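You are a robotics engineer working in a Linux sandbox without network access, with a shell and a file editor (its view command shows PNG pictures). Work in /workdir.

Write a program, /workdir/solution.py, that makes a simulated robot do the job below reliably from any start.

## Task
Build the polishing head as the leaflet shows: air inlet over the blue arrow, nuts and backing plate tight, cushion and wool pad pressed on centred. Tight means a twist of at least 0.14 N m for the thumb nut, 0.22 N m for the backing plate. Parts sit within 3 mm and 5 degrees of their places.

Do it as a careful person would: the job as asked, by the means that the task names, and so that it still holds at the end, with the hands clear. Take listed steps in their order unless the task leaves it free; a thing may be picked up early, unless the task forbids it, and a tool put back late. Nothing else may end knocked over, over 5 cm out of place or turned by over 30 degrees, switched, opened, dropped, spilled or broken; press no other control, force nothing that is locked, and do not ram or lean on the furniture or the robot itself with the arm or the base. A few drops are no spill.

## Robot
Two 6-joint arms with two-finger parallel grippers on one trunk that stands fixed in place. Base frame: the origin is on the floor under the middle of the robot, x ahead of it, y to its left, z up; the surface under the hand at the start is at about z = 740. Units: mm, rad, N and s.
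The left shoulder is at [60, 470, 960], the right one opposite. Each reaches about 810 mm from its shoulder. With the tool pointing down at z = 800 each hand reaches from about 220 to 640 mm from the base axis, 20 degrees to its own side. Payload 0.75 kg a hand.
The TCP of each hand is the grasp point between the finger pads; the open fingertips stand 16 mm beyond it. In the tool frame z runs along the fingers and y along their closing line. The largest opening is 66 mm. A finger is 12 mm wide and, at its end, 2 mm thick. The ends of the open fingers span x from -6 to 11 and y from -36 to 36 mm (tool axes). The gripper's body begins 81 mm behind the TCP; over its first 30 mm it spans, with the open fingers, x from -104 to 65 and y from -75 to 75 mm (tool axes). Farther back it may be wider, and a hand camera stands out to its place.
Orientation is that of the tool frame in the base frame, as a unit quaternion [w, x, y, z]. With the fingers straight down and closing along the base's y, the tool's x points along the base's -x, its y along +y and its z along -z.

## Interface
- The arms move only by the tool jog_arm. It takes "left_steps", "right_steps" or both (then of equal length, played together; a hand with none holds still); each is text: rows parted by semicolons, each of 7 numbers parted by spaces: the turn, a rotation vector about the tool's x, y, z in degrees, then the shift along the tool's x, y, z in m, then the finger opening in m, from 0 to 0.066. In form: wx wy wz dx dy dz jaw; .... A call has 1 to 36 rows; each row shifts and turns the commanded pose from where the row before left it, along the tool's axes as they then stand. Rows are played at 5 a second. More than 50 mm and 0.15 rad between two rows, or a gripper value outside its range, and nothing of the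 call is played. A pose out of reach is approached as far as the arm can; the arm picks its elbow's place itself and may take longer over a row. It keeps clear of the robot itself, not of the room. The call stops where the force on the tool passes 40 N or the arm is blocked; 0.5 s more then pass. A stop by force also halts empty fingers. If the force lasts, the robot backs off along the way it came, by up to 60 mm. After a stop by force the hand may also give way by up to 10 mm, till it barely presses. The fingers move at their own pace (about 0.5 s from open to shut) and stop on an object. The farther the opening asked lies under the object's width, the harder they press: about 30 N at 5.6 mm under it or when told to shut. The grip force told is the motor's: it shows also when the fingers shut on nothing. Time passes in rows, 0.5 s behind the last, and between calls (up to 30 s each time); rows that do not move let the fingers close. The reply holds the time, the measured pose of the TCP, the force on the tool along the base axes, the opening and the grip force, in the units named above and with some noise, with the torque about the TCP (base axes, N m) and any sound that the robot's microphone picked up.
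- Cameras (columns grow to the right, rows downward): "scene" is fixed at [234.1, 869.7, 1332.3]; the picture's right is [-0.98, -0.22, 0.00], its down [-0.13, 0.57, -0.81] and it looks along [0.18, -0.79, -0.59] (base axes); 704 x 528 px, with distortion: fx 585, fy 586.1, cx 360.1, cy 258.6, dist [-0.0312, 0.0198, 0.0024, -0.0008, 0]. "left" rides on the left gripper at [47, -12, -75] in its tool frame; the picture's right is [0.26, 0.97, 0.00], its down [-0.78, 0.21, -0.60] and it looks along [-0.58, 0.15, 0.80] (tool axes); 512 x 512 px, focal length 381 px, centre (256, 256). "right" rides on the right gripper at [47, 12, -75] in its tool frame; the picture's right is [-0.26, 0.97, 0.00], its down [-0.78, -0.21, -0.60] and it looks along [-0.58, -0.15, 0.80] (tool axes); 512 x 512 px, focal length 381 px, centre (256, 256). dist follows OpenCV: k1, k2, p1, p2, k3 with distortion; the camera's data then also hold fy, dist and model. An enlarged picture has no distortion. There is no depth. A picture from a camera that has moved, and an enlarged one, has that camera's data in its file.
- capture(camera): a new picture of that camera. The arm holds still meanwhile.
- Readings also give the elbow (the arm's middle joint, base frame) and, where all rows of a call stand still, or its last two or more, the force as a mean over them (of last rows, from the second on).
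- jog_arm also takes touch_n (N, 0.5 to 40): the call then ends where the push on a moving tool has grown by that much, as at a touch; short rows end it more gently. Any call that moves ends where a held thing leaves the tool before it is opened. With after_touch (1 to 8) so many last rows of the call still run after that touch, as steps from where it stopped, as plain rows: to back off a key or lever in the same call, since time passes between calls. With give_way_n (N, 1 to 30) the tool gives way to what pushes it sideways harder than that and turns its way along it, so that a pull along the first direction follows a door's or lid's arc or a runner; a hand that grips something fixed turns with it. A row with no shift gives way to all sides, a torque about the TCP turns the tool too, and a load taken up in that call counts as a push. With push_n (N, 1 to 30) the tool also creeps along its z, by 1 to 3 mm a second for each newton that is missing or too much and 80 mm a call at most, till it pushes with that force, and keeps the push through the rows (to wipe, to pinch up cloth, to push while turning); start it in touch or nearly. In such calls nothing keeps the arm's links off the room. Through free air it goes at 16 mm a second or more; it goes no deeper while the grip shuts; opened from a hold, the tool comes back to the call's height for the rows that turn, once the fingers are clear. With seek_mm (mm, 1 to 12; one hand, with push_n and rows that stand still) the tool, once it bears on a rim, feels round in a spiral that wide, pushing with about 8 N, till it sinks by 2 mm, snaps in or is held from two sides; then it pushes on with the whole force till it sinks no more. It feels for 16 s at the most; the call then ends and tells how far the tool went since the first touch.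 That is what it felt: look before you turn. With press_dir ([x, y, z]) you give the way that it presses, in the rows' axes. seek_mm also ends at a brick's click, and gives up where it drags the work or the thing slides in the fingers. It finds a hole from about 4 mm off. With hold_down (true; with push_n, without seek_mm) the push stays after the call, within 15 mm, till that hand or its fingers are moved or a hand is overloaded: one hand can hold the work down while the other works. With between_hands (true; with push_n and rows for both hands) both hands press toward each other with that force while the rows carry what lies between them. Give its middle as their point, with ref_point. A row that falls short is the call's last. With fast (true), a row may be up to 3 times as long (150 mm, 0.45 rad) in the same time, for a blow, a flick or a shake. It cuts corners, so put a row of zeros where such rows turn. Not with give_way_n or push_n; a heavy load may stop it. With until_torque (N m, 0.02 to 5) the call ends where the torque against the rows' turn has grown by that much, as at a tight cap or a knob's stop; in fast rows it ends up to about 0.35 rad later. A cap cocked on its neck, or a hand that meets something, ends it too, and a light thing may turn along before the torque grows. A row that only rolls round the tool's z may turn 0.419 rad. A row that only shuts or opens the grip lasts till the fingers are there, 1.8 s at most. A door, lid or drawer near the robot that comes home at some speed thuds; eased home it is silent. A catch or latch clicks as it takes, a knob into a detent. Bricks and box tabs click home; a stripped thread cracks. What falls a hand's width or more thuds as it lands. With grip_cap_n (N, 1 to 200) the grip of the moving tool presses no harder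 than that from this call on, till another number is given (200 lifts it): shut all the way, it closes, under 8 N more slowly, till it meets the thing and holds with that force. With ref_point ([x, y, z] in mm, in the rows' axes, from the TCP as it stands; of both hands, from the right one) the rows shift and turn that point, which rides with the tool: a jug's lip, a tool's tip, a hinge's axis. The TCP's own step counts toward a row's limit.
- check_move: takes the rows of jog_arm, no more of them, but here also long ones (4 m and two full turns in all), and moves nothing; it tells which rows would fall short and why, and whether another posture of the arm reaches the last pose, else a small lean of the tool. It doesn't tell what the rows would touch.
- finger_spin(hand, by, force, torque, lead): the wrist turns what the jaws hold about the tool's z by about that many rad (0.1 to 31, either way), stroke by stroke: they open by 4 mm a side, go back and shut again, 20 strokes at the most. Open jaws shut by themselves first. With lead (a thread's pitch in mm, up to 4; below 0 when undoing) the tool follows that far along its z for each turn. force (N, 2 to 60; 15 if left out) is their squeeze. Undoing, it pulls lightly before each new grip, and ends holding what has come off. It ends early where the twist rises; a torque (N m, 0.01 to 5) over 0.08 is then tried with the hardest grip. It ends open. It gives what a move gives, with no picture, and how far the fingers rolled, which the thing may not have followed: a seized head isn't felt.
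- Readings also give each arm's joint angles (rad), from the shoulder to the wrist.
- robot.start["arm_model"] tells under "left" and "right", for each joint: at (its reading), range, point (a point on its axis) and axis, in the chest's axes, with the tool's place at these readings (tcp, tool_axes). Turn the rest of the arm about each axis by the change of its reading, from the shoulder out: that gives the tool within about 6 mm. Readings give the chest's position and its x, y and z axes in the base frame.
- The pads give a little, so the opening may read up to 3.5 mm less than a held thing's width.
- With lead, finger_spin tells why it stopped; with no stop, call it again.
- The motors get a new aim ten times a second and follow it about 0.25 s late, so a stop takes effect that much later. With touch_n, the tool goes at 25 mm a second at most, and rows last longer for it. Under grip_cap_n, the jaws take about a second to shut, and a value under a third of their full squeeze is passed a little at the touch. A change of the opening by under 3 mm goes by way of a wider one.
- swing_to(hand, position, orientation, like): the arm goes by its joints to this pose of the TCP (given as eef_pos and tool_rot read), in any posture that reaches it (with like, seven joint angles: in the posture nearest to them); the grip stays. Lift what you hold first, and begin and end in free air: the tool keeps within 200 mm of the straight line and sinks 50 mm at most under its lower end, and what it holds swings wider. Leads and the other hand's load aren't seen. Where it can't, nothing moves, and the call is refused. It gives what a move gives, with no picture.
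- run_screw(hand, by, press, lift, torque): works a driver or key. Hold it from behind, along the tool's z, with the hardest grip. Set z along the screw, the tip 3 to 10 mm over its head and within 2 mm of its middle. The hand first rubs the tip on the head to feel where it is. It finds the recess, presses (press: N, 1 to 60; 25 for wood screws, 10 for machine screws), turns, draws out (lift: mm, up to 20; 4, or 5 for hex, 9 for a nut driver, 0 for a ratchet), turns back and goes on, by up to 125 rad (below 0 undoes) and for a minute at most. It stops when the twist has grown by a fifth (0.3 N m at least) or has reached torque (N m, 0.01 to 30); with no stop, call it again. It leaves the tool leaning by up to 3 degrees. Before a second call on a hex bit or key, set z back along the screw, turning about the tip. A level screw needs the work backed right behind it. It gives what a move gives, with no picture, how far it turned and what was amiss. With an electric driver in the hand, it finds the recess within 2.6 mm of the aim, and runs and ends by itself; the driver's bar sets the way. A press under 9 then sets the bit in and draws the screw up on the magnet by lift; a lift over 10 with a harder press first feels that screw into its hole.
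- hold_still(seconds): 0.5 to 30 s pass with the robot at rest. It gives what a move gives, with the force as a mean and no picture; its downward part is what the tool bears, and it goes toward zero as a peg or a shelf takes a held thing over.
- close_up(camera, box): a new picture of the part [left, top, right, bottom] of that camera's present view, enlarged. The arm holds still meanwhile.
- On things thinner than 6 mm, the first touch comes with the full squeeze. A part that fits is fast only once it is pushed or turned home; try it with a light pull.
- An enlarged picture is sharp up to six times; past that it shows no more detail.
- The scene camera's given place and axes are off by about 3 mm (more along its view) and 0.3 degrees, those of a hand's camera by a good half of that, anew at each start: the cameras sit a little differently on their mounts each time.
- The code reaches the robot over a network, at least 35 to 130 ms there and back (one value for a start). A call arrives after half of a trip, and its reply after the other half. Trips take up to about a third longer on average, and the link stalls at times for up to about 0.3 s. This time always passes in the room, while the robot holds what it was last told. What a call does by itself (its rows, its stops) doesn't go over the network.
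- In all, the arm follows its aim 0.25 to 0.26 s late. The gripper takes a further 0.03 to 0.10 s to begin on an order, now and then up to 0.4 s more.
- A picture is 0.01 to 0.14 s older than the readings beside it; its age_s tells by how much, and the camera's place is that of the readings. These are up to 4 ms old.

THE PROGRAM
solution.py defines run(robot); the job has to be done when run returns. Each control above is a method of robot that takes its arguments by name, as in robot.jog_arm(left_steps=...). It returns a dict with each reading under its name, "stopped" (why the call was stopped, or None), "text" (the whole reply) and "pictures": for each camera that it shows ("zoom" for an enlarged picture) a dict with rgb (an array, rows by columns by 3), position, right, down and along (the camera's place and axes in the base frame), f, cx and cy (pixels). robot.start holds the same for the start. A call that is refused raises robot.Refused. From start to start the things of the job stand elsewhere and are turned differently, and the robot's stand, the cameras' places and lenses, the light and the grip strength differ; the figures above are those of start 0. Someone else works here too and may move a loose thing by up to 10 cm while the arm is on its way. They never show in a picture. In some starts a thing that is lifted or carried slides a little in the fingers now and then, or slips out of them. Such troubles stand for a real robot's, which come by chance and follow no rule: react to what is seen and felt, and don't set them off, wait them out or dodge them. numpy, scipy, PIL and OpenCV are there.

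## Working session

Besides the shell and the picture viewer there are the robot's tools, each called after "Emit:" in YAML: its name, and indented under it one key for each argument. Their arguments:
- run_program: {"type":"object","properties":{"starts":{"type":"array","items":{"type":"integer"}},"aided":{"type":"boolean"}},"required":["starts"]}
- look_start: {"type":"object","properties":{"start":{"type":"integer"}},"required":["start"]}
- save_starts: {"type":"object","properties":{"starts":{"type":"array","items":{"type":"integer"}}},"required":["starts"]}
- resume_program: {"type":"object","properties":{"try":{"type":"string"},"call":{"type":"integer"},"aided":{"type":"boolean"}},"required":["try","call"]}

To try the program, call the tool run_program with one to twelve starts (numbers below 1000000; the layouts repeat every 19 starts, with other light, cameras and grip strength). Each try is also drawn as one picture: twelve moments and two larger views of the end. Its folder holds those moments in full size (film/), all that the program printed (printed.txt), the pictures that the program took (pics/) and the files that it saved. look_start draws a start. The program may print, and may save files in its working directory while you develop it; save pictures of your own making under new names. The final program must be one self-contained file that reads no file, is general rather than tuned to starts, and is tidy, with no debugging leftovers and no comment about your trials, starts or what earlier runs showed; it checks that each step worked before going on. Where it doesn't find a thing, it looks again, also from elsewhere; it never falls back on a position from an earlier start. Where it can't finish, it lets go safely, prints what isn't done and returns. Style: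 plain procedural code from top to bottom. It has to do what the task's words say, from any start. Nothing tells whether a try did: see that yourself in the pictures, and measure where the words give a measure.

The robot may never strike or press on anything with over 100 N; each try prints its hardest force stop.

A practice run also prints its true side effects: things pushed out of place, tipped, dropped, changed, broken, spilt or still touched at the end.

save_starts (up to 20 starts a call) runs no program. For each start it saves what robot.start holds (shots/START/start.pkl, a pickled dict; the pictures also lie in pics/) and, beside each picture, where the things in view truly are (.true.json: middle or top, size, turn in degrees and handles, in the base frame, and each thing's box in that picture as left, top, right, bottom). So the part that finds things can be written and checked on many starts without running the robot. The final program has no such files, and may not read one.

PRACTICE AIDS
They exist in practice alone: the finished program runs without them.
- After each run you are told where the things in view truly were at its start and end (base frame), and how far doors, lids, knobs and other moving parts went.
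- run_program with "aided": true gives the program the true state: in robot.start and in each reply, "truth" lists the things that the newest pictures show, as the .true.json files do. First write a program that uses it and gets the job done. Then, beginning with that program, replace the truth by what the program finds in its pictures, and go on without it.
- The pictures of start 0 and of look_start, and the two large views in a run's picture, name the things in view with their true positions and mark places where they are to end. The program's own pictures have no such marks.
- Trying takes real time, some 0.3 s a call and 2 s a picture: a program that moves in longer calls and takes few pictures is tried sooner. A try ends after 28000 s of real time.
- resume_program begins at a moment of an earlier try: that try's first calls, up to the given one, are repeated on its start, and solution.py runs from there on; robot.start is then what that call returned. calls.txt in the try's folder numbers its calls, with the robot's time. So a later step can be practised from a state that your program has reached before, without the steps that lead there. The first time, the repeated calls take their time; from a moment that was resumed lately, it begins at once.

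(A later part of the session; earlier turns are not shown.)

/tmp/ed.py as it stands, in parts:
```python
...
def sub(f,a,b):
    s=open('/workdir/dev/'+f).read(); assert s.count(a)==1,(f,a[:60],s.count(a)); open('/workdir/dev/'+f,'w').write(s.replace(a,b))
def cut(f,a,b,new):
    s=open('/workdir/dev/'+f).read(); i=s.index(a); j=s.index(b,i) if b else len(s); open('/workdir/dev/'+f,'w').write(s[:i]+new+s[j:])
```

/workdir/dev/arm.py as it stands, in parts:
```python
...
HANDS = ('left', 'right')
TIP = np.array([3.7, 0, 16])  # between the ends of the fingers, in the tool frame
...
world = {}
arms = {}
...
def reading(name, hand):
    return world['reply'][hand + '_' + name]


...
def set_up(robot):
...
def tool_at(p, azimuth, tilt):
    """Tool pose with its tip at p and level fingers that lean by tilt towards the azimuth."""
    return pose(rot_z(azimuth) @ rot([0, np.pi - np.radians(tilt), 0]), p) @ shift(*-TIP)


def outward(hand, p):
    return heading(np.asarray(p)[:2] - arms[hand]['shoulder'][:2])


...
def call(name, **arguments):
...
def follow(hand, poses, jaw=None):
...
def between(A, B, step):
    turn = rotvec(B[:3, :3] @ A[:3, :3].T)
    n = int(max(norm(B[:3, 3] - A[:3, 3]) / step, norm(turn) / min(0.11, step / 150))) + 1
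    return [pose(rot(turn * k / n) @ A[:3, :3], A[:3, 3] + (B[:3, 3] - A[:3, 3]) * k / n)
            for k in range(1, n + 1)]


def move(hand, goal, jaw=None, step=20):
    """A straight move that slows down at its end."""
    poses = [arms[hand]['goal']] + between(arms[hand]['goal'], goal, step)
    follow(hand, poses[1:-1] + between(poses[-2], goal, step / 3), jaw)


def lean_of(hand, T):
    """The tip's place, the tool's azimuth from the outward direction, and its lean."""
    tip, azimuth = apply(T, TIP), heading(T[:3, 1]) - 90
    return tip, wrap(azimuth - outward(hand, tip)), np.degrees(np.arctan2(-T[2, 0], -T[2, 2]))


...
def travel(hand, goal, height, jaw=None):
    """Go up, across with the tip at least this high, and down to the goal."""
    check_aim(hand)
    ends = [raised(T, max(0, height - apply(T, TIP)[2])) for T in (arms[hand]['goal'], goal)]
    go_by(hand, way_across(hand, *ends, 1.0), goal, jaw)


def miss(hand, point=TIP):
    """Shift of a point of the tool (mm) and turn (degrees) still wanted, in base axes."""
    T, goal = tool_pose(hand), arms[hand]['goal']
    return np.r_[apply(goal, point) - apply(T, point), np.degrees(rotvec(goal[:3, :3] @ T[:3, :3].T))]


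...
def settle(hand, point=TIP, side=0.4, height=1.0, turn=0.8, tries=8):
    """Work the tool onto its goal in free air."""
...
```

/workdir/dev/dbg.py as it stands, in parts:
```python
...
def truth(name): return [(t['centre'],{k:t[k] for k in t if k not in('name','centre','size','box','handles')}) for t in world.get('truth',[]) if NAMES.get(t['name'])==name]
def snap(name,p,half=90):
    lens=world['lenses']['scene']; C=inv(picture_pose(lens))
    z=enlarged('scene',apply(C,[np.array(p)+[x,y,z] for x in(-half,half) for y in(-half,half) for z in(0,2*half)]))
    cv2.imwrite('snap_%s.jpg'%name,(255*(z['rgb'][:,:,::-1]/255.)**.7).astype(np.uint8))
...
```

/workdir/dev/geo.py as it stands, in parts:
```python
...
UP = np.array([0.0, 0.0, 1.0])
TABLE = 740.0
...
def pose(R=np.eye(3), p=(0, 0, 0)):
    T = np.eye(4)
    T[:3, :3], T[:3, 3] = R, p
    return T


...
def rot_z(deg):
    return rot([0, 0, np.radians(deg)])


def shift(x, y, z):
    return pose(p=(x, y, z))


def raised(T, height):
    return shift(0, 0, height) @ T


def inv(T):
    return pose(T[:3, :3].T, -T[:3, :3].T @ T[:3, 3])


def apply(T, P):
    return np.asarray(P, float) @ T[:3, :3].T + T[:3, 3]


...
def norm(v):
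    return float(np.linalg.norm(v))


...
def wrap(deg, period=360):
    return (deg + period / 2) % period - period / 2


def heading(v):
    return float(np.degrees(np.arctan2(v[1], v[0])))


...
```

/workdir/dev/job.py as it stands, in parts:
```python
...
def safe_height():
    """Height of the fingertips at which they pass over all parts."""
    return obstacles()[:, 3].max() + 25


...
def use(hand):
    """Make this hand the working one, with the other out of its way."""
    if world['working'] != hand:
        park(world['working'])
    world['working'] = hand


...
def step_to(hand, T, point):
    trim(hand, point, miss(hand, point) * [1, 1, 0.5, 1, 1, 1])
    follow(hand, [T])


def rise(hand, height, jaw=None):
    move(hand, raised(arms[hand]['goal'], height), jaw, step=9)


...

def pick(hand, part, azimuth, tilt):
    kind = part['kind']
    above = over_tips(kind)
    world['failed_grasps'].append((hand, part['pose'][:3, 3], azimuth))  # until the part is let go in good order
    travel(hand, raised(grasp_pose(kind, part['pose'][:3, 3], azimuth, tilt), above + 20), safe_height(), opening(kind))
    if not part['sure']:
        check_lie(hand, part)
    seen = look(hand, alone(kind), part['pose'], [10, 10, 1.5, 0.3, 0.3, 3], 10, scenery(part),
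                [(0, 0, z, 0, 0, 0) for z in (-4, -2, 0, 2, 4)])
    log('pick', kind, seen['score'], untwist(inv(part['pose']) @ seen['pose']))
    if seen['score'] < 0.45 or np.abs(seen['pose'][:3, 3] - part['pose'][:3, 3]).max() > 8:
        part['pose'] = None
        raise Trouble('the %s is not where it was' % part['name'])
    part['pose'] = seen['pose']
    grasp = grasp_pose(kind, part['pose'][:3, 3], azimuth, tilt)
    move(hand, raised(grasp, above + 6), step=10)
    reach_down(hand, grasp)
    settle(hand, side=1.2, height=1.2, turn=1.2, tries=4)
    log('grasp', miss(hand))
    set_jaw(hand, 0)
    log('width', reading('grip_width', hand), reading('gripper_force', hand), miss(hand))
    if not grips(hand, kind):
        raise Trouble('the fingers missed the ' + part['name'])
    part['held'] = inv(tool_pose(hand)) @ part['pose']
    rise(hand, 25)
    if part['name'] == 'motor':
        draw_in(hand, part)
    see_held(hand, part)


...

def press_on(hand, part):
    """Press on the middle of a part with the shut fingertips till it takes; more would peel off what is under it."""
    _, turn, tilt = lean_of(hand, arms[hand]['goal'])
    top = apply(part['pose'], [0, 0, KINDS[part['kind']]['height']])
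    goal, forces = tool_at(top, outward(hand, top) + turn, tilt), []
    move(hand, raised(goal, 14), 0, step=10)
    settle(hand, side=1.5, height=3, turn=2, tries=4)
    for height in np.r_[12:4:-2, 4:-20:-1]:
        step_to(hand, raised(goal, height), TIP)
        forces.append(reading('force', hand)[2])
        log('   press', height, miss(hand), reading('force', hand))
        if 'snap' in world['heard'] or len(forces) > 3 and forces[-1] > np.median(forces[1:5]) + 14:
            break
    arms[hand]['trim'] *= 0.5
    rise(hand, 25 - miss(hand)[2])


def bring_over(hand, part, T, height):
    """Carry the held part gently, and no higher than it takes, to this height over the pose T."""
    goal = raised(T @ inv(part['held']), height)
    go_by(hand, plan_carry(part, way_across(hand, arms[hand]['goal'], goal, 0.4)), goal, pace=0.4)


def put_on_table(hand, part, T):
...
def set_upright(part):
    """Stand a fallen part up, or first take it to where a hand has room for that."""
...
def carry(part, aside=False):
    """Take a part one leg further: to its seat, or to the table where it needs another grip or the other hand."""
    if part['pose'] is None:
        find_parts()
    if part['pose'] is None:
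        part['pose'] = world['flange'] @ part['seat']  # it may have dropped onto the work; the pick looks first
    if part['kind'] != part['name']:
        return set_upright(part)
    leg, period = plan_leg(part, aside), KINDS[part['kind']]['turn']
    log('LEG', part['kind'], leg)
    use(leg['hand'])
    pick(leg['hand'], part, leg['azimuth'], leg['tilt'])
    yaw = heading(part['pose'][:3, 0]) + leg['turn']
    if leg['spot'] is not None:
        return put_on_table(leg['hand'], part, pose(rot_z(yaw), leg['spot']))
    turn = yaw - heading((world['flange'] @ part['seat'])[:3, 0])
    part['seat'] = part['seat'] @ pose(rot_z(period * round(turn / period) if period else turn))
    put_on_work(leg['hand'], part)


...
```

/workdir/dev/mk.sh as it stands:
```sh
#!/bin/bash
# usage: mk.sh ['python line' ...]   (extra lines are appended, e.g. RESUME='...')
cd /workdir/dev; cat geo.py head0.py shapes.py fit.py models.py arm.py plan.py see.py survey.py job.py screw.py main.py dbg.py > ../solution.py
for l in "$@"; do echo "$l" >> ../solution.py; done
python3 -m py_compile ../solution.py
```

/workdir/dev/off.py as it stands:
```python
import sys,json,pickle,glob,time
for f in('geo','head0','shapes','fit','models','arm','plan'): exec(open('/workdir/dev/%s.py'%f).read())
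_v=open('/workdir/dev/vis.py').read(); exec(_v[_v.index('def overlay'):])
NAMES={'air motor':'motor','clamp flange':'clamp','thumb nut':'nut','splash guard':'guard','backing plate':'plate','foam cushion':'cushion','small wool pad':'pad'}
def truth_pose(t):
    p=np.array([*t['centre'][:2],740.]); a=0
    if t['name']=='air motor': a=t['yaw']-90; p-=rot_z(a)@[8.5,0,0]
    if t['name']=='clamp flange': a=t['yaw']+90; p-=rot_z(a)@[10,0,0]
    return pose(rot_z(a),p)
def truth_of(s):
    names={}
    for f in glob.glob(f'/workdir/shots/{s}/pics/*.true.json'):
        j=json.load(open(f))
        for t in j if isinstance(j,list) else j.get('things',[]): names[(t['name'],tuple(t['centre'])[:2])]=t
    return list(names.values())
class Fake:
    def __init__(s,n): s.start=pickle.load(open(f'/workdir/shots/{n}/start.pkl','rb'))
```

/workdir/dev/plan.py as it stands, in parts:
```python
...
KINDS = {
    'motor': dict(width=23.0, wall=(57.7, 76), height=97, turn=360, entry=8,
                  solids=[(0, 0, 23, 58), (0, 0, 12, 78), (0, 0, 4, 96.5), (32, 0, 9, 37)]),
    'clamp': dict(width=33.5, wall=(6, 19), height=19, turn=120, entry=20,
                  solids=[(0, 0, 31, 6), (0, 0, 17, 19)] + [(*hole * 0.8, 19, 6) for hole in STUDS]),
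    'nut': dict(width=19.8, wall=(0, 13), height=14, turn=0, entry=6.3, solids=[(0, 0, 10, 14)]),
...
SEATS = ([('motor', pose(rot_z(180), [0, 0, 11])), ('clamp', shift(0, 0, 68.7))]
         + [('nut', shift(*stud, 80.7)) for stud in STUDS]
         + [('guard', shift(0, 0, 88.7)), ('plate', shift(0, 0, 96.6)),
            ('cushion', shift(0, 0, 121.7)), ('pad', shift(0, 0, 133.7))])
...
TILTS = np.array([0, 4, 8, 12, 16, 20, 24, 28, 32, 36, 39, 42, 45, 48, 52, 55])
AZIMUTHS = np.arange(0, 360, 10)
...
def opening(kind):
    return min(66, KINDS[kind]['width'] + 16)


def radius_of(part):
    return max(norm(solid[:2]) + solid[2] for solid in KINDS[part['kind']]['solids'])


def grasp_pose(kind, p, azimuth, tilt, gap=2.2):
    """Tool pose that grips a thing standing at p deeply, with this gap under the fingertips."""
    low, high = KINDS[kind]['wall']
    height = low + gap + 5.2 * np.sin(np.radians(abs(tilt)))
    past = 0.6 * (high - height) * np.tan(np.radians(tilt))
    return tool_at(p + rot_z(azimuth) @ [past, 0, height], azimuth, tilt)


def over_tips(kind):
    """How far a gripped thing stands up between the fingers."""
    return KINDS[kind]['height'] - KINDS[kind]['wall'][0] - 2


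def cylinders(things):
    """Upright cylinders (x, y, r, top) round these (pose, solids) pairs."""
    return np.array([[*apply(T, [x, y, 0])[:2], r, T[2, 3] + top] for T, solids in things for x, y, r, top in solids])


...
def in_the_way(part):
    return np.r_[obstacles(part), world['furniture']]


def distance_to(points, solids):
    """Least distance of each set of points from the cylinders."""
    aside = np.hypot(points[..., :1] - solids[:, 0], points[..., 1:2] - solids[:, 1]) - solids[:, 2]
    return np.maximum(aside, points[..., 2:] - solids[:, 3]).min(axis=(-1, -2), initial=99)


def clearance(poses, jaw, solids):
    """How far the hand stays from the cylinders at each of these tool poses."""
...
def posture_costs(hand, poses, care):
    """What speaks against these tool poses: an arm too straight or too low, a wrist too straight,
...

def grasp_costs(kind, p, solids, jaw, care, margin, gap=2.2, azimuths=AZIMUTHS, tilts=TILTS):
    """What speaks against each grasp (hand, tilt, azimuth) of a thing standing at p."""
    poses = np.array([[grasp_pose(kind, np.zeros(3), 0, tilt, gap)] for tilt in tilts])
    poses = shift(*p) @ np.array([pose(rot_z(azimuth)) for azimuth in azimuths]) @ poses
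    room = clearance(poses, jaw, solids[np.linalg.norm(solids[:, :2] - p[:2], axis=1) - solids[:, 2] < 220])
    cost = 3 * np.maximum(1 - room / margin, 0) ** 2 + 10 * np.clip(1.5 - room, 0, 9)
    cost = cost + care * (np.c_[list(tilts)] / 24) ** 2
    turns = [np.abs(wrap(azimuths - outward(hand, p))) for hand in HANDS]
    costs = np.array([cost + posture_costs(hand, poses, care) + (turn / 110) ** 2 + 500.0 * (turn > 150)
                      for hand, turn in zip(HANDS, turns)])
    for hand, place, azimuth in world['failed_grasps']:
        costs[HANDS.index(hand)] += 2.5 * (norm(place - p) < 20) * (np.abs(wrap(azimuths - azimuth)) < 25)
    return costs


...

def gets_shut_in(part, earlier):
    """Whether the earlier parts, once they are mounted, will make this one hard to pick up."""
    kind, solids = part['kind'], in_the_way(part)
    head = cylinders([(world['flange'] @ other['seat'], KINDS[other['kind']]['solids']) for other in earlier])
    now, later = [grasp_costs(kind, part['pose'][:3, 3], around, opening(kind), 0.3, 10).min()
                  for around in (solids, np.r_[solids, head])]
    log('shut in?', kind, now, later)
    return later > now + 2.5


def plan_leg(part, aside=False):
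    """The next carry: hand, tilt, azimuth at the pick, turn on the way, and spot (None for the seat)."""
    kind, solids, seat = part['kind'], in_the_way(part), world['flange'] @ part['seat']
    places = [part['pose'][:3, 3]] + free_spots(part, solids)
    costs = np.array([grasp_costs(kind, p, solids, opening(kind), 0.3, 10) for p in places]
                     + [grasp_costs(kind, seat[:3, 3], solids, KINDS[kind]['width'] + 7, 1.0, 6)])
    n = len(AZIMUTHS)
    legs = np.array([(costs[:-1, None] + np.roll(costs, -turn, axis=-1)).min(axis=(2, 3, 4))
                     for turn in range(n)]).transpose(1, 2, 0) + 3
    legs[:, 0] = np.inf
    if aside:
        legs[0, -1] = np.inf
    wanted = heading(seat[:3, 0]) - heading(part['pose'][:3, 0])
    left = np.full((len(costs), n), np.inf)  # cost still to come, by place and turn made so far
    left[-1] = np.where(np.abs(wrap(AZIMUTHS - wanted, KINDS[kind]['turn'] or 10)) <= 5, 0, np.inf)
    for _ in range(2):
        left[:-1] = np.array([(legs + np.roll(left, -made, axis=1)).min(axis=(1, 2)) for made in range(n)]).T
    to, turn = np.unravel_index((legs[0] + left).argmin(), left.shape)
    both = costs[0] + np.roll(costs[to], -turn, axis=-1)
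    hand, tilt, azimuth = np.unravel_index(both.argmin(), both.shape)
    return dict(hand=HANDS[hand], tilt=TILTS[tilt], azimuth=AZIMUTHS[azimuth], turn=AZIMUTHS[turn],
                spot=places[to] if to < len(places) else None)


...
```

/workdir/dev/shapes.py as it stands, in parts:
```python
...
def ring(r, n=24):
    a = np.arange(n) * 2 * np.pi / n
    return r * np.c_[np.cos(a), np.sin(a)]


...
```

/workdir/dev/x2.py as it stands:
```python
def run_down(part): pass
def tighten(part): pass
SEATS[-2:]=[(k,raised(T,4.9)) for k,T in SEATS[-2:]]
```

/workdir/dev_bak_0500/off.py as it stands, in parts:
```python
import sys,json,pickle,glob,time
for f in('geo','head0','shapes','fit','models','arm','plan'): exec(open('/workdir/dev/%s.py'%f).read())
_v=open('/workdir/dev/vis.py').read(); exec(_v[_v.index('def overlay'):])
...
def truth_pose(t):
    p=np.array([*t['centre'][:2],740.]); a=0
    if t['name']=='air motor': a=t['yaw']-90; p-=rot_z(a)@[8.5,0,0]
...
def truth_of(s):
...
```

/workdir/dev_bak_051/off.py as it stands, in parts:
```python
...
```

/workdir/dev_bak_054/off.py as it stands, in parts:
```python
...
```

```bash
cd /workdir/dev; cat /tmp/ed.py; python3 - <<'E'
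exec(open('/tmp/ed.py').read())
sub('plan.py','''def grasp_costs(kind, p, solids, jaw, care, margin, gap=2.2, azimuths=AZIMUTHS, tilts=TILTS):
    """What speaks against each grasp (hand, tilt, azimuth) of a thing standing at p."""
    poses = np.array([[grasp_pose(kind, np.zeros(3), 0, tilt, gap)] for tilt in tilts])
    poses = shift(*p) @ np.array([pose(rot_z(azimuth)) for azimuth in azimuths]) @ poses
''','''def grasp_costs(kind, p, solids, jaw, care, margin, gap=2.2, azimuths=AZIMUTHS, tilts=TILTS):
    """What speaks against each grasp (hand, tilt, azimuth) of a thing standing at p; with no kind, of a touch at p."""
    poses = np.array([[grasp_pose(kind, np.zeros(3), 0, tilt, gap) if kind else touch_pose(np.zeros(3), 0, tilt)]
                      for tilt in tilts])
    poses = shift(*p) @ np.array([pose(rot_z(azimuth)) for azimuth in azimuths]) @ poses
''')
sub('plan.py','''def over_tips(kind):''','''def touch_pose(p, azimuth, tilt):
    """Tool pose with the lower corner of the shut fingertips at p."""
    return tool_at(p, azimuth, tilt) @ shift(-5.2, 0, 0)


def over_tips(kind):''')
sub('plan.py','''def gets_shut_in(part, earlier):
    """Whether the earlier parts, once they are mounted, will make this one hard to pick up."""
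    kind, solids = part['kind'], in_the_way(part)
    head = cylinders([(world['flange'] @ other['seat'], KINDS[other['kind']]['solids']) for other in earlier])
    now, later = [grasp_costs(kind, part['pose'][:3, 3], around, opening(kind), 0.3, 10).min()
                  for around in (solids, np.r_[solids, head])]
    log('shut in?', kind, now, later)
    return later > now + 2.5
''','''def pick_cost(kind, p, solids):
    return grasp_costs(kind, p, solids, opening(kind), 0.3, 10).min()


def gets_shut_in(part, earlier):
    """Whether the earlier parts, once they are mounted, will make this one hard to pick up."""
    kind, p, solids = part['kind'], part['pose'][:3, 3], in_the_way(part)
    head = cylinders([(world['flange'] @ other['seat'], KINDS[other['kind']]['solids']) for other in earlier])
    return pick_cost(kind, p, np.r_[solids, head]) > pick_cost(kind, p, solids) + 2.5


def plan_drag(part):
    """Hand, tilt, azimuth and shift for dragging a low part by its top out of a spot where no grasp has room;
    None where that isn't needed or wouldn't help."""
    kind, p, solids = part['kind'], part['pose'][:3, 3], in_the_way(part)
    best, plan, azimuths = pick_cost(kind, p, solids), None, np.arange(0, 360, 5)
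    if best < 20 or KINDS[kind]['height'] > 35 or p[2] > TABLE + 15:
        return None
    top = p + KINDS[kind]['height'] * UP
    touches = grasp_costs(None, top, solids, 0, 0.3, 10, azimuths=azimuths)
    hand, tilt, azimuth = np.unravel_index(touches.argmin(), touches.shape)
    for end in ring(40 + radius_of(part), 16):
        way = np.linspace(0, [*end, 0], 7)[1:]
        room = distance_to(p + way, solids) - radius_of(part)
        costs = [grasp_costs(None, top + step, solids, 0, 0.3, 10, 0, azimuths[[azimuth]], TILTS[[tilt]])[hand].min()
                 for step in way]
        cost = (touches.min() + np.mean(costs)) / 2 + pick_cost(kind, p + way[-1], solids) + 5 * max(3 - room, 0)
        if cost < best:
            best, plan = cost, dict(hand=HANDS[hand], tilt=TILTS[tilt], azimuth=azimuths[azimuth], shift=way[-1])
    log('DRAG?', kind, p, pick_cost(kind, p, solids), touches.min(), best, plan)
    return plan
''')
sub('job.py','''def pick(hand, part, azimuth, tilt):
    kind = part['kind']
    above = over_tips(kind)
    world['failed_grasps'].append((hand, part['pose'][:3, 3], azimuth))  # until the part is let go in good order
    travel(hand, raised(grasp_pose(kind, part['pose'][:3, 3], azimuth, tilt), above + 20), safe_height(), opening(kind))
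    if not part['sure']:
''','''def approach(hand, part, azimuth, tilt):
    """Take the open hand over a loose part, and see from there just where it is."""
    kind = part['kind']
    world['failed_grasps'].append((hand, part['pose'][:3, 3], azimuth))  # until the part is let go in good order
    above = raised(grasp_pose(kind, part['pose'][:3, 3], azimuth, tilt), over_tips(kind) + 20)
    travel(hand, above, safe_height(), opening(kind))
    if not part['sure']:
''')
sub('job.py','''    part['pose'] = seen['pose']
    grasp = grasp_pose(kind, part['pose'][:3, 3], azimuth, tilt)
    move(hand, raised(grasp, above + 6), step=10)
''','''    part['pose'] = seen['pose']


def pick(hand, part, azimuth, tilt):
    kind = part['kind']
    approach(hand, part, azimuth, tilt)
    grasp = grasp_pose(kind, part['pose'][:3, 3], azimuth, tilt)
    move(hand, raised(grasp, over_tips(kind) + 6), step=10)
''')
sub('job.py','''def press_on(hand, part):
    """Press on the middle of a part with the shut fingertips till it takes; more would peel off what is under it."""
    _, turn, tilt = lean_of(hand, arms[hand]['goal'])
    top = apply(part['pose'], [0, 0, KINDS[part['kind']]['height']])
    goal, forces = tool_at(top, outward(hand, top) + turn, tilt), []
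    move(hand, raised(goal, 14), 0, step=10)
    settle(hand, side=1.5, height=3, turn=2, tries=4)
    for height in np.r_[12:4:-2, 4:-20:-1]:
        step_to(hand, raised(goal, height), TIP)
        forces.append(reading('force', hand)[2])
        log('   press', height, miss(hand), reading('force', hand))
        if 'snap' in world['heard'] or len(forces) > 3 and forces[-1] > np.median(forces[1:5]) + 14:
            break
    arms[hand]['trim'] *= 0.5
    rise(hand, 25 - miss(hand)[2])
''','''def top_of(part):
    return apply(part['pose'], [0, 0, KINDS[part['kind']]['height']])


def bear_on(hand, goal, push, depth):
    """Lower the shut fingertips up to depth past the goal, till they press with this force or something snaps."""
    forces = []
    move(hand, raised(goal, 14), 0, step=10)
    settle(hand, side=1.5, height=3, turn=2, tries=4)
    for height in np.r_[12:4:-2, 4:-depth:-1]:
        step_to(hand, raised(goal, height), TIP)
        forces.append(reading('force', hand)[2])
        log('   press', height, miss(hand), reading('force', hand))
        if 'snap' in world['heard'] or len(forces) > 3 and forces[-1] > np.median(forces[1:5]) + push:
            break


def lift_off(hand):
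    arms[hand]['trim'] *= 0.5
    rise(hand, 25 - miss(hand)[2])


def press_on(hand, part):
    """Press on the middle of a part till it takes; more would peel off what is under it."""
    _, turn, tilt = lean_of(hand, arms[hand]['goal'])
    bear_on(hand, tool_at(top_of(part), outward(hand, top_of(part)) + turn, tilt), 14, 20)
    lift_off(hand)


def drag_out(part, plan):
    """Slide a part over the table under the shut fingertips; it is looked for anew after that."""
    hand = plan['hand']
    use(hand)
    approach(hand, part, plan['azimuth'], plan['tilt'])
    goal = touch_pose(top_of(part), plan['azimuth'], plan['tilt'])
    log('DRAG', part['kind'], part['pose'][:3, 3], plan)
    world['heard'], part['pose'] = '', None
    world['fallen'].add(part['name'])
    bear_on(hand, goal, 5, 8)
    for T in between(arms[hand]['goal'], shift(*plan['shift']) @ arms[hand]['goal'], 10):
        move(hand, T, step=6)
        log('   drag', miss(hand), reading('force', hand))
    lift_off(hand)
''')
sub('job.py','''    if part['kind'] != part['name']:
        return set_upright(part)
    leg,''','''    drag = plan_drag(part)
    if drag:
        return drag_out(part, drag)
    if part['kind'] != part['name']:
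        return set_upright(part)
    leg,''')
E
cat > x7.py <<'E'
# dev: put one part into the head's shadow first
import zlib
def make_room():
    rng=np.random.default_rng(zlib.crc32(np.round(world['robot'].start['left_eef_pos'],1).tobytes()))
    k=int(rng.choice(WHICH)); part=world['parts'][k]; kind=part['kind']
    for j,other in enumerate(world['parts']):
        if j and j!=k and gets_shut_in(other,world['parts'][:j]): carry(other,aside=True)
    solids=in_the_way(part); F=world['flange']
    head=cylinders([(F@o['seat'],KINDS[o['kind']]['solids']) for o in world['parts'][:k]])
    for _ in range(150):
        spot=F[:3,3]+[rng.uniform(78,145),rng.uniform(-80,80),0]
        if distance_to(spot[None],solids)<radius_of(part)+3: continue
        if pick_cost(kind,spot,np.r_[solids,head])>25 and pick_cost(kind,spot,solids)<14: break
    else: return log('NO SHADOW SPOT',kind)
    log('SHADOW',kind,spot)
    global free_spots
    keep=free_spots; free_spots=lambda part,solids:[spot]
    leg=plan_leg(part,True); free_spots=keep
    use(leg['hand']); pick(leg['hand'],part,leg['azimuth'],leg['tilt'])
    put_on_table(leg['hand'],part,pose(rot_z(heading(part['pose'][:3,0])+leg['turn']),spot))
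_drag_out=drag_out; DRAGS=[0]
def drag_out(part,plan):
    p=part['pose'][:3,3].copy(); DRAGS[0]+=1
    try: _drag_out(part,plan)
    finally:
        snap('drag%d'%DRAGS[0],p,70); call('capture',camera='scene'); log('DRAGGED',truth(part['name']))
WHICH=[4,4,5,6,7,8]
E
cat > /tmp/t1.py <<'E'
exec(open('/workdir/dev/off.py').read())
log=print
set_up(Fake(14)); world.update(failed_grasps=[],furniture=np.zeros((0,4)),working='left')
for k,xy in ((4,(610,49)),(4,(575,60)),(4,(600,30)),(5,(595,50)),(6,(595,45)),(8,(600,40)),(4,(655,10))):
    F=shift(490,70,740)
    parts=[dict(kind=n,name=n,seat=s,pose=F@s,seated=True) for n,s in SEATS[:k]]
    n=SEATS[k][0]; part=dict(kind=n,name=n,seat=SEATS[k][1],pose=shift(*xy,740),seated=False)
    world.update(flange=F,parts=parts+[part]); t=time.time(); plan_drag(part); print(round(time.time()-t,1))
E
python3 /tmp/t1.py
```

```text
import sys; sys.path.insert(0,'/workdir/dev')
def sub(f,a,b):
    s=open('/workdir/dev/'+f).read(); assert s.count(a)==1,(f,a[:60],s.count(a)); open('/workdir/dev/'+f,'w').write(s.replace(a,b))
def cut(f,a,b,new):
    s=open('/workdir/dev/'+f).read(); i=s.index(a); j=s.index(b,i) if b else len(s); open('/workdir/dev/'+f,'w').write(s[:i]+new+s[j:])
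DRAG? nut [610.  49. 740.] 73.19456935282122 13.597726283038511 14.095457096774929 {'hand': 'left', 'tilt': np.int64(55), 'azimuth': np.int64(280), 'shift': array([19.13, 46.19,  0.  ])}
1.3
DRAG? nut [575.  60. 740.] 92.72835059958709 1.9139867816634284 4.088655744746573 {'hand': 'left', 'tilt': np.int64(42), 'azimuth': np.int64(275), 'shift': array([19.13, 46.19,  0.  ])}
1.3
DRAG? nut [600.  30. 740.] 103.91405740910386 9.032757765466597 12.156976774684866 {'hand': 'right', 'tilt': np.int64(48), 'azimuth': np.int64(50), 'shift': array([ 19.13, -46.19,   0.  ])}
1.3
DRAG? guard [595.  50. 740.] 101.63089511691766 3.4956651012250286 3.797015471601548 {'hand': 'left', 'tilt': np.int64(48), 'azimuth': np.int64(280), 'shift': array([26.41, 63.75,  0.  ])}
1.4
DRAG? plate [595.  45. 740.] 87.39937766458426 6.323413017042358 5.989080514218136 {'hand': 'left', 'tilt': np.int64(52), 'azimuth': np.int64(275), 'shift': array([ 0., 66.,  0.])}
1.4
DRAG? pad [600.  40. 740.] 76.27514892348253 15.186977093766217 76.27514892348253 None
1.4
DRAG? nut [655.  10. 740.] 543.7214890903513 526.6533214527268 536.6842571112999 {'hand': 'left', 'tilt': np.int64(55), 'azimuth': np.int64(310), 'shift': array([ 0., 50.,  0.])}
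1.2
```

```bash
cd /workdir/dev; cat > /tmp/t2.py <<'E'
exec(open('/workdir/dev/off.py').read())
log=print
set_up(Fake(14)); world.update(failed_grasps=[],furniture=np.zeros((0,4)),working='left')
k,xy=8,(600,40)
F=shift(490,70,740)
parts=[dict(kind=n,name=n,seat=s,pose=F@s,seated=True) for n,s in SEATS[:k]]
n=SEATS[k][0]; part=dict(kind=n,name=n,seat=SEATS[k][1],pose=shift(*xy,740),seated=False)
world.update(flange=F,parts=parts+[part])
kind,p,solids=n,part['pose'][:3,3],in_the_way(part); azimuths=np.arange(0,360,5); top=p+18*UP
touches=grasp_costs(None,top,solids,0,.3,10,azimuths=azimuths)
for hand in (0,1):
    tilt,azimuth=np.unravel_index(touches[hand].argmin(),touches[hand].shape); print(hand,TILTS[tilt],azimuths[azimuth],touches[hand].min())
    for end in ring(69,16):
        way=np.linspace(0,[*end,0],7)[1:]
        room=distance_to(p+way,solids)-radius_of(part)
        if room<-5: continue
        costs=[grasp_costs(None,top+step,solids,0,0.3,10,0,azimuths[[azimuth]],TILTS[[tilt]])[hand].min() for step in way]
        print(np.round(end),round(room),np.round(costs),round(pick_cost(kind,p+way[-1],solids)))
E
python3 /tmp/t2.py
```

```text
0 48 280 45.99401237823859
[69.  0.] 21 [569. 606. 615. 616. 617. 618.] 524
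[64. 26.] 22 [533. 540. 614. 615. 616. 616.] 8
[49. 49.] 20 [ 11. 515. 524. 539. 569. 615.] 2
[26. 64.] 18 [7. 5. 5. 4. 4. 4.] 1
[ 0. 69.] 9 [21.  4.  3.  3.  3.  3.] 2
[-26. -64.] -3 [108. 118. 627. 621. 621. 633.] 3
[ -0. -69.] 8 [615. 630. 658. 680. 616. 616.] 1
[ 26. -64.] 13 [622. 664. 717. 680. 618. 617.] 5
[ 49. -49.] 17 [625. 716. 682. 618. 618. 619.] 526
[ 64. -26.] 20 [606. 672. 616. 616. 618. 620.] 564
1 52 55 15.186977093766217
[69.  0.] 21 [527. 568. 628. 628. 629. 630.] 524
[64. 26.] 22 [533. 628. 628. 629. 630. 631.] 8
[49. 49.] 20 [536. 629. 684. 694. 700. 665.] 2
[26. 64.] 18 [558. 678. 728. 733. 735. 731.] 1
[ 0. 69.] 9 [573. 654. 739. 754. 742. 734.] 2
[-26. -64.] -3 [509. 510. 512. 514. 517. 519.] 3
[ -0. -69.] 8 [509. 509. 510. 512. 513. 514.] 1
[ 26. -64.] 13 [511. 509. 509. 509. 509. 509.] 5
[ 49. -49.] 17 [514. 516. 518. 521. 524. 530.] 526
[ 64. -26.] 20 [520. 533. 559. 628. 628. 628.] 564
```

```bash
cd /workdir/dev; python3 - <<'E'
exec(open('/tmp/ed.py').read())
cut('plan.py','def grasp_costs(','    turns = [np.abs(wrap(azimuths - outward','''def crowding_costs(poses, jaw, solids, margin):
    """What speaks against these tool poses: a hand that keeps less than the margin from the cylinders."""
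    room = clearance(poses, jaw, solids)
    return 3 * np.maximum(1 - room / margin, 0) ** 2 + 10 * np.clip(1.5 - room, 0, 9)


def grasp_costs(kind, p, solids, jaw, care, margin, gap=2.2, azimuths=AZIMUTHS, tilts=TILTS):
    """What speaks against each grasp (hand, tilt, azimuth) of a thing standing at p."""
    poses = np.array([[grasp_pose(kind, np.zeros(3), 0, tilt, gap)] for tilt in tilts])
    poses = shift(*p) @ np.array([pose(rot_z(azimuth)) for azimuth in azimuths]) @ poses
    near = solids[np.linalg.norm(solids[:, :2] - p[:2], axis=1) - solids[:, 2] < 220]
    cost = crowding_costs(poses, jaw, near, margin) + care * (np.c_[list(tilts)] / 24) ** 2
''')
cut('plan.py','def plan_drag(','def plan_leg(','''def plan_drag(part):
    """Hand, first lean and tool poses for dragging a low part by its top out of a spot where no grasp has room;
    None where that isn't needed or wouldn't help."""
    kind, p, solids = part['kind'], part['pose'][:3, 3], in_the_way(part)
    top, best, plan = top_of(part), pick_cost(kind, p, solids), None
    if best < 20 or top[2] > TABLE + 35:
        return None

    def costs(hand, poses):
        return crowding_costs(poses, 0, solids, 10) + posture_costs(hand, poses, 0.3)

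    shares = np.linspace(0, 1, 16)
    ends = [np.r_[end, 0] for end in ring(40 + radius_of(part), 16)]
    ends = [end for end in ends if distance_to(p + np.outer(shares[3:], end), solids) > radius_of(part)]
    for hand in HANDS:
        leans = np.array([(outward(hand, p) + turn, tilt) for turn in range(-90, 91, 5) for tilt in TILTS[5:]])
        touches = np.array([touch_pose(top, *lean) for lean in leans])
        first = leans[costs(hand, touches).argmin()]
        for end in ends:
            last = leans[(costs(hand, shift(*end) @ touches) + np.abs(leans - first).sum(axis=1) / 10).argmin()]
            way = np.array([touch_pose(top + k * end, *first + k * (last - first)) for k in shares])
            cost = (costs(hand, way).max() + costs(hand, way).mean()) / 2 + pick_cost(kind, p + end, solids)
            if cost < best:
                best, plan = cost, dict(hand=hand, lean=first, way=way)
                log('  drag?', hand, first, last, end, cost)
    log('DRAG?', kind, p, pick_cost(kind, p, solids), best)
    return plan


''')
sub('plan.py','''def grasp_pose(kind''','''def top_of(part):
    return apply(part['pose'], [0, 0, KINDS[part['kind']]['height']])


def grasp_pose(kind''')
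sub('job.py','''def top_of(part):
    return apply(part['pose'], [0, 0, KINDS[part['kind']]['height']])


''','')
cut('job.py','def drag_out(','def bring_over(','''def drag_out(part, plan):
    """Slide a part over the table under the shut fingertips; it is looked for anew after that."""
    hand, way = plan['hand'], plan['way']
    use(hand)
    approach(hand, part, *plan['lean'])
    goal = touch_pose(top_of(part), *plan['lean'])
    log('DRAG', part['kind'], part['pose'][:3, 3], hand, plan['lean'])
    world['heard'], part['pose'] = '', None
    world['fallen'].add(part['name'])
    bear_on(hand, goal, 5, 8)
    follow(hand, arms[hand]['goal'] @ inv(way[0]) @ way)
    log('   drag', miss(hand), reading('force', hand))
    lift_off(hand)


''')
E
python3 /tmp/t1.py | grep -v "drag?"; python3 /tmp/t1.py | grep -B1 "DRAG" | grep "drag?" | cut -c1-140;  sed -n '/def plan_drag/,/^def plan_leg/p' plan.py | head -5
```

```text
DRAG? nut [610.  49. 740.] 73.19456935282122 11.830857095219235
3.2
DRAG? nut [575.  60. 740.] 92.72835059958709 2.4887632492234077
2.3
DRAG? nut [600.  30. 740.] 103.91405740910386 6.319352072126941
2.9
DRAG? guard [595.  50. 740.] 101.63089511691766 2.504182725350913
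2.4
DRAG? plate [595.  45. 740.] 87.39937766458426 3.4317359878427025
2.4
DRAG? pad [600.  40. 740.] 76.27514892348253 40.626140901722835
2.5
DRAG? nut [655.  10. 740.] 543.7214890903513 331.4337610732829
3.3
  drag? left [-77.44  52.  ] [-77.44  42.  ] [ 0. 50.  0.] 11.830857095219235
  drag? left [-88.53  45.  ] [-78.53  45.  ] [35.36 35.36  0.  ] 2.4887632492234077
  drag? right [47.81 48.  ] [47.81 36.  ] [-19.13 -46.19   0.  ] 6.319352072126941
  drag? left [-78.14  45.  ] [-78.14  45.  ] [26.41 63.75  0.  ] 2.504182725350913
  drag? left [-83.47  52.  ] [-78.47  45.  ] [25.26 60.98  0.  ] 3.4317359878427025
  drag? left [-53.53  32.  ] [-38.53  45.  ] [63.75 26.41  0.  ] 40.626140901722835
  drag? left [-47.71  55.  ] [-37.71  39.  ] [-19.13  46.19   0.  ] 331.4337610732829
def plan_drag(part):
    """Hand, first lean and tool poses for dragging a low part by its top out of a spot where no grasp has room;
    None where that isn't needed or wouldn't help."""
    kind, p, solids = part['kind'], part['pose'][:3, 3], in_the_way(part)
    top, best, plan = top_of(part), pick_cost(kind, p, solids), None
```

```bash
cd /workdir/dev; python3 - <<'E'
exec(open('/tmp/ed.py').read())
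cut('plan.py','def touch_pose(','def over_tips(','''def touch_pose(part, azimuth, tilt):
    """Tool pose with the lower corner of the shut fingertips on a part's top, short of the middle of a wide one."""
    short = rot_z(azimuth) @ [KINDS[part['kind']]['width'] / 4 - 5, 0, 0]
    return tool_at(top_of(part) - short, azimuth, tilt) @ shift(-5.2, 0, 0)


''')
sub('plan.py','''    top, best, plan = top_of(part), pick_cost(kind, p, solids), None
    if best < 20 or top[2] > TABLE + 35:''','''    best, plan = pick_cost(kind, p, solids), None
    if best < 20 or top_of(part)[2] > TABLE + 35:''')
sub('plan.py','touch_pose(top, *lean)','touch_pose(part, *lean)')
sub('plan.py','touch_pose(top + k * end, *first + k * (last - first))','shift(*k * end) @ touch_pose(part, *first + k * (last - first))')
sub('job.py',"touch_pose(top_of(part), *plan['lean'])","touch_pose(part, *plan['lean'])")
E
python3 /tmp/t1.py | grep "DRAG"; ./mk.sh "$(cat x2.py)" "$(cat x7.py)"
```

```text
DRAG? nut [610.  49. 740.] 73.19456935282122 12.06493474724102
DRAG? nut [575.  60. 740.] 92.72835059958709 2.490426869283595
DRAG? nut [600.  30. 740.] 103.91405740910386 6.340681798032222
DRAG? guard [595.  50. 740.] 101.63089511691766 1.3633254760515392
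DRAG? plate [595.  45. 740.] 87.39937766458426 2.1391738357728616
DRAG? pad [600.  40. 740.] 76.27514892348253 7.009277931979658
DRAG? nut [655.  10. 740.] 543.7214890903513 331.4798630510991
```

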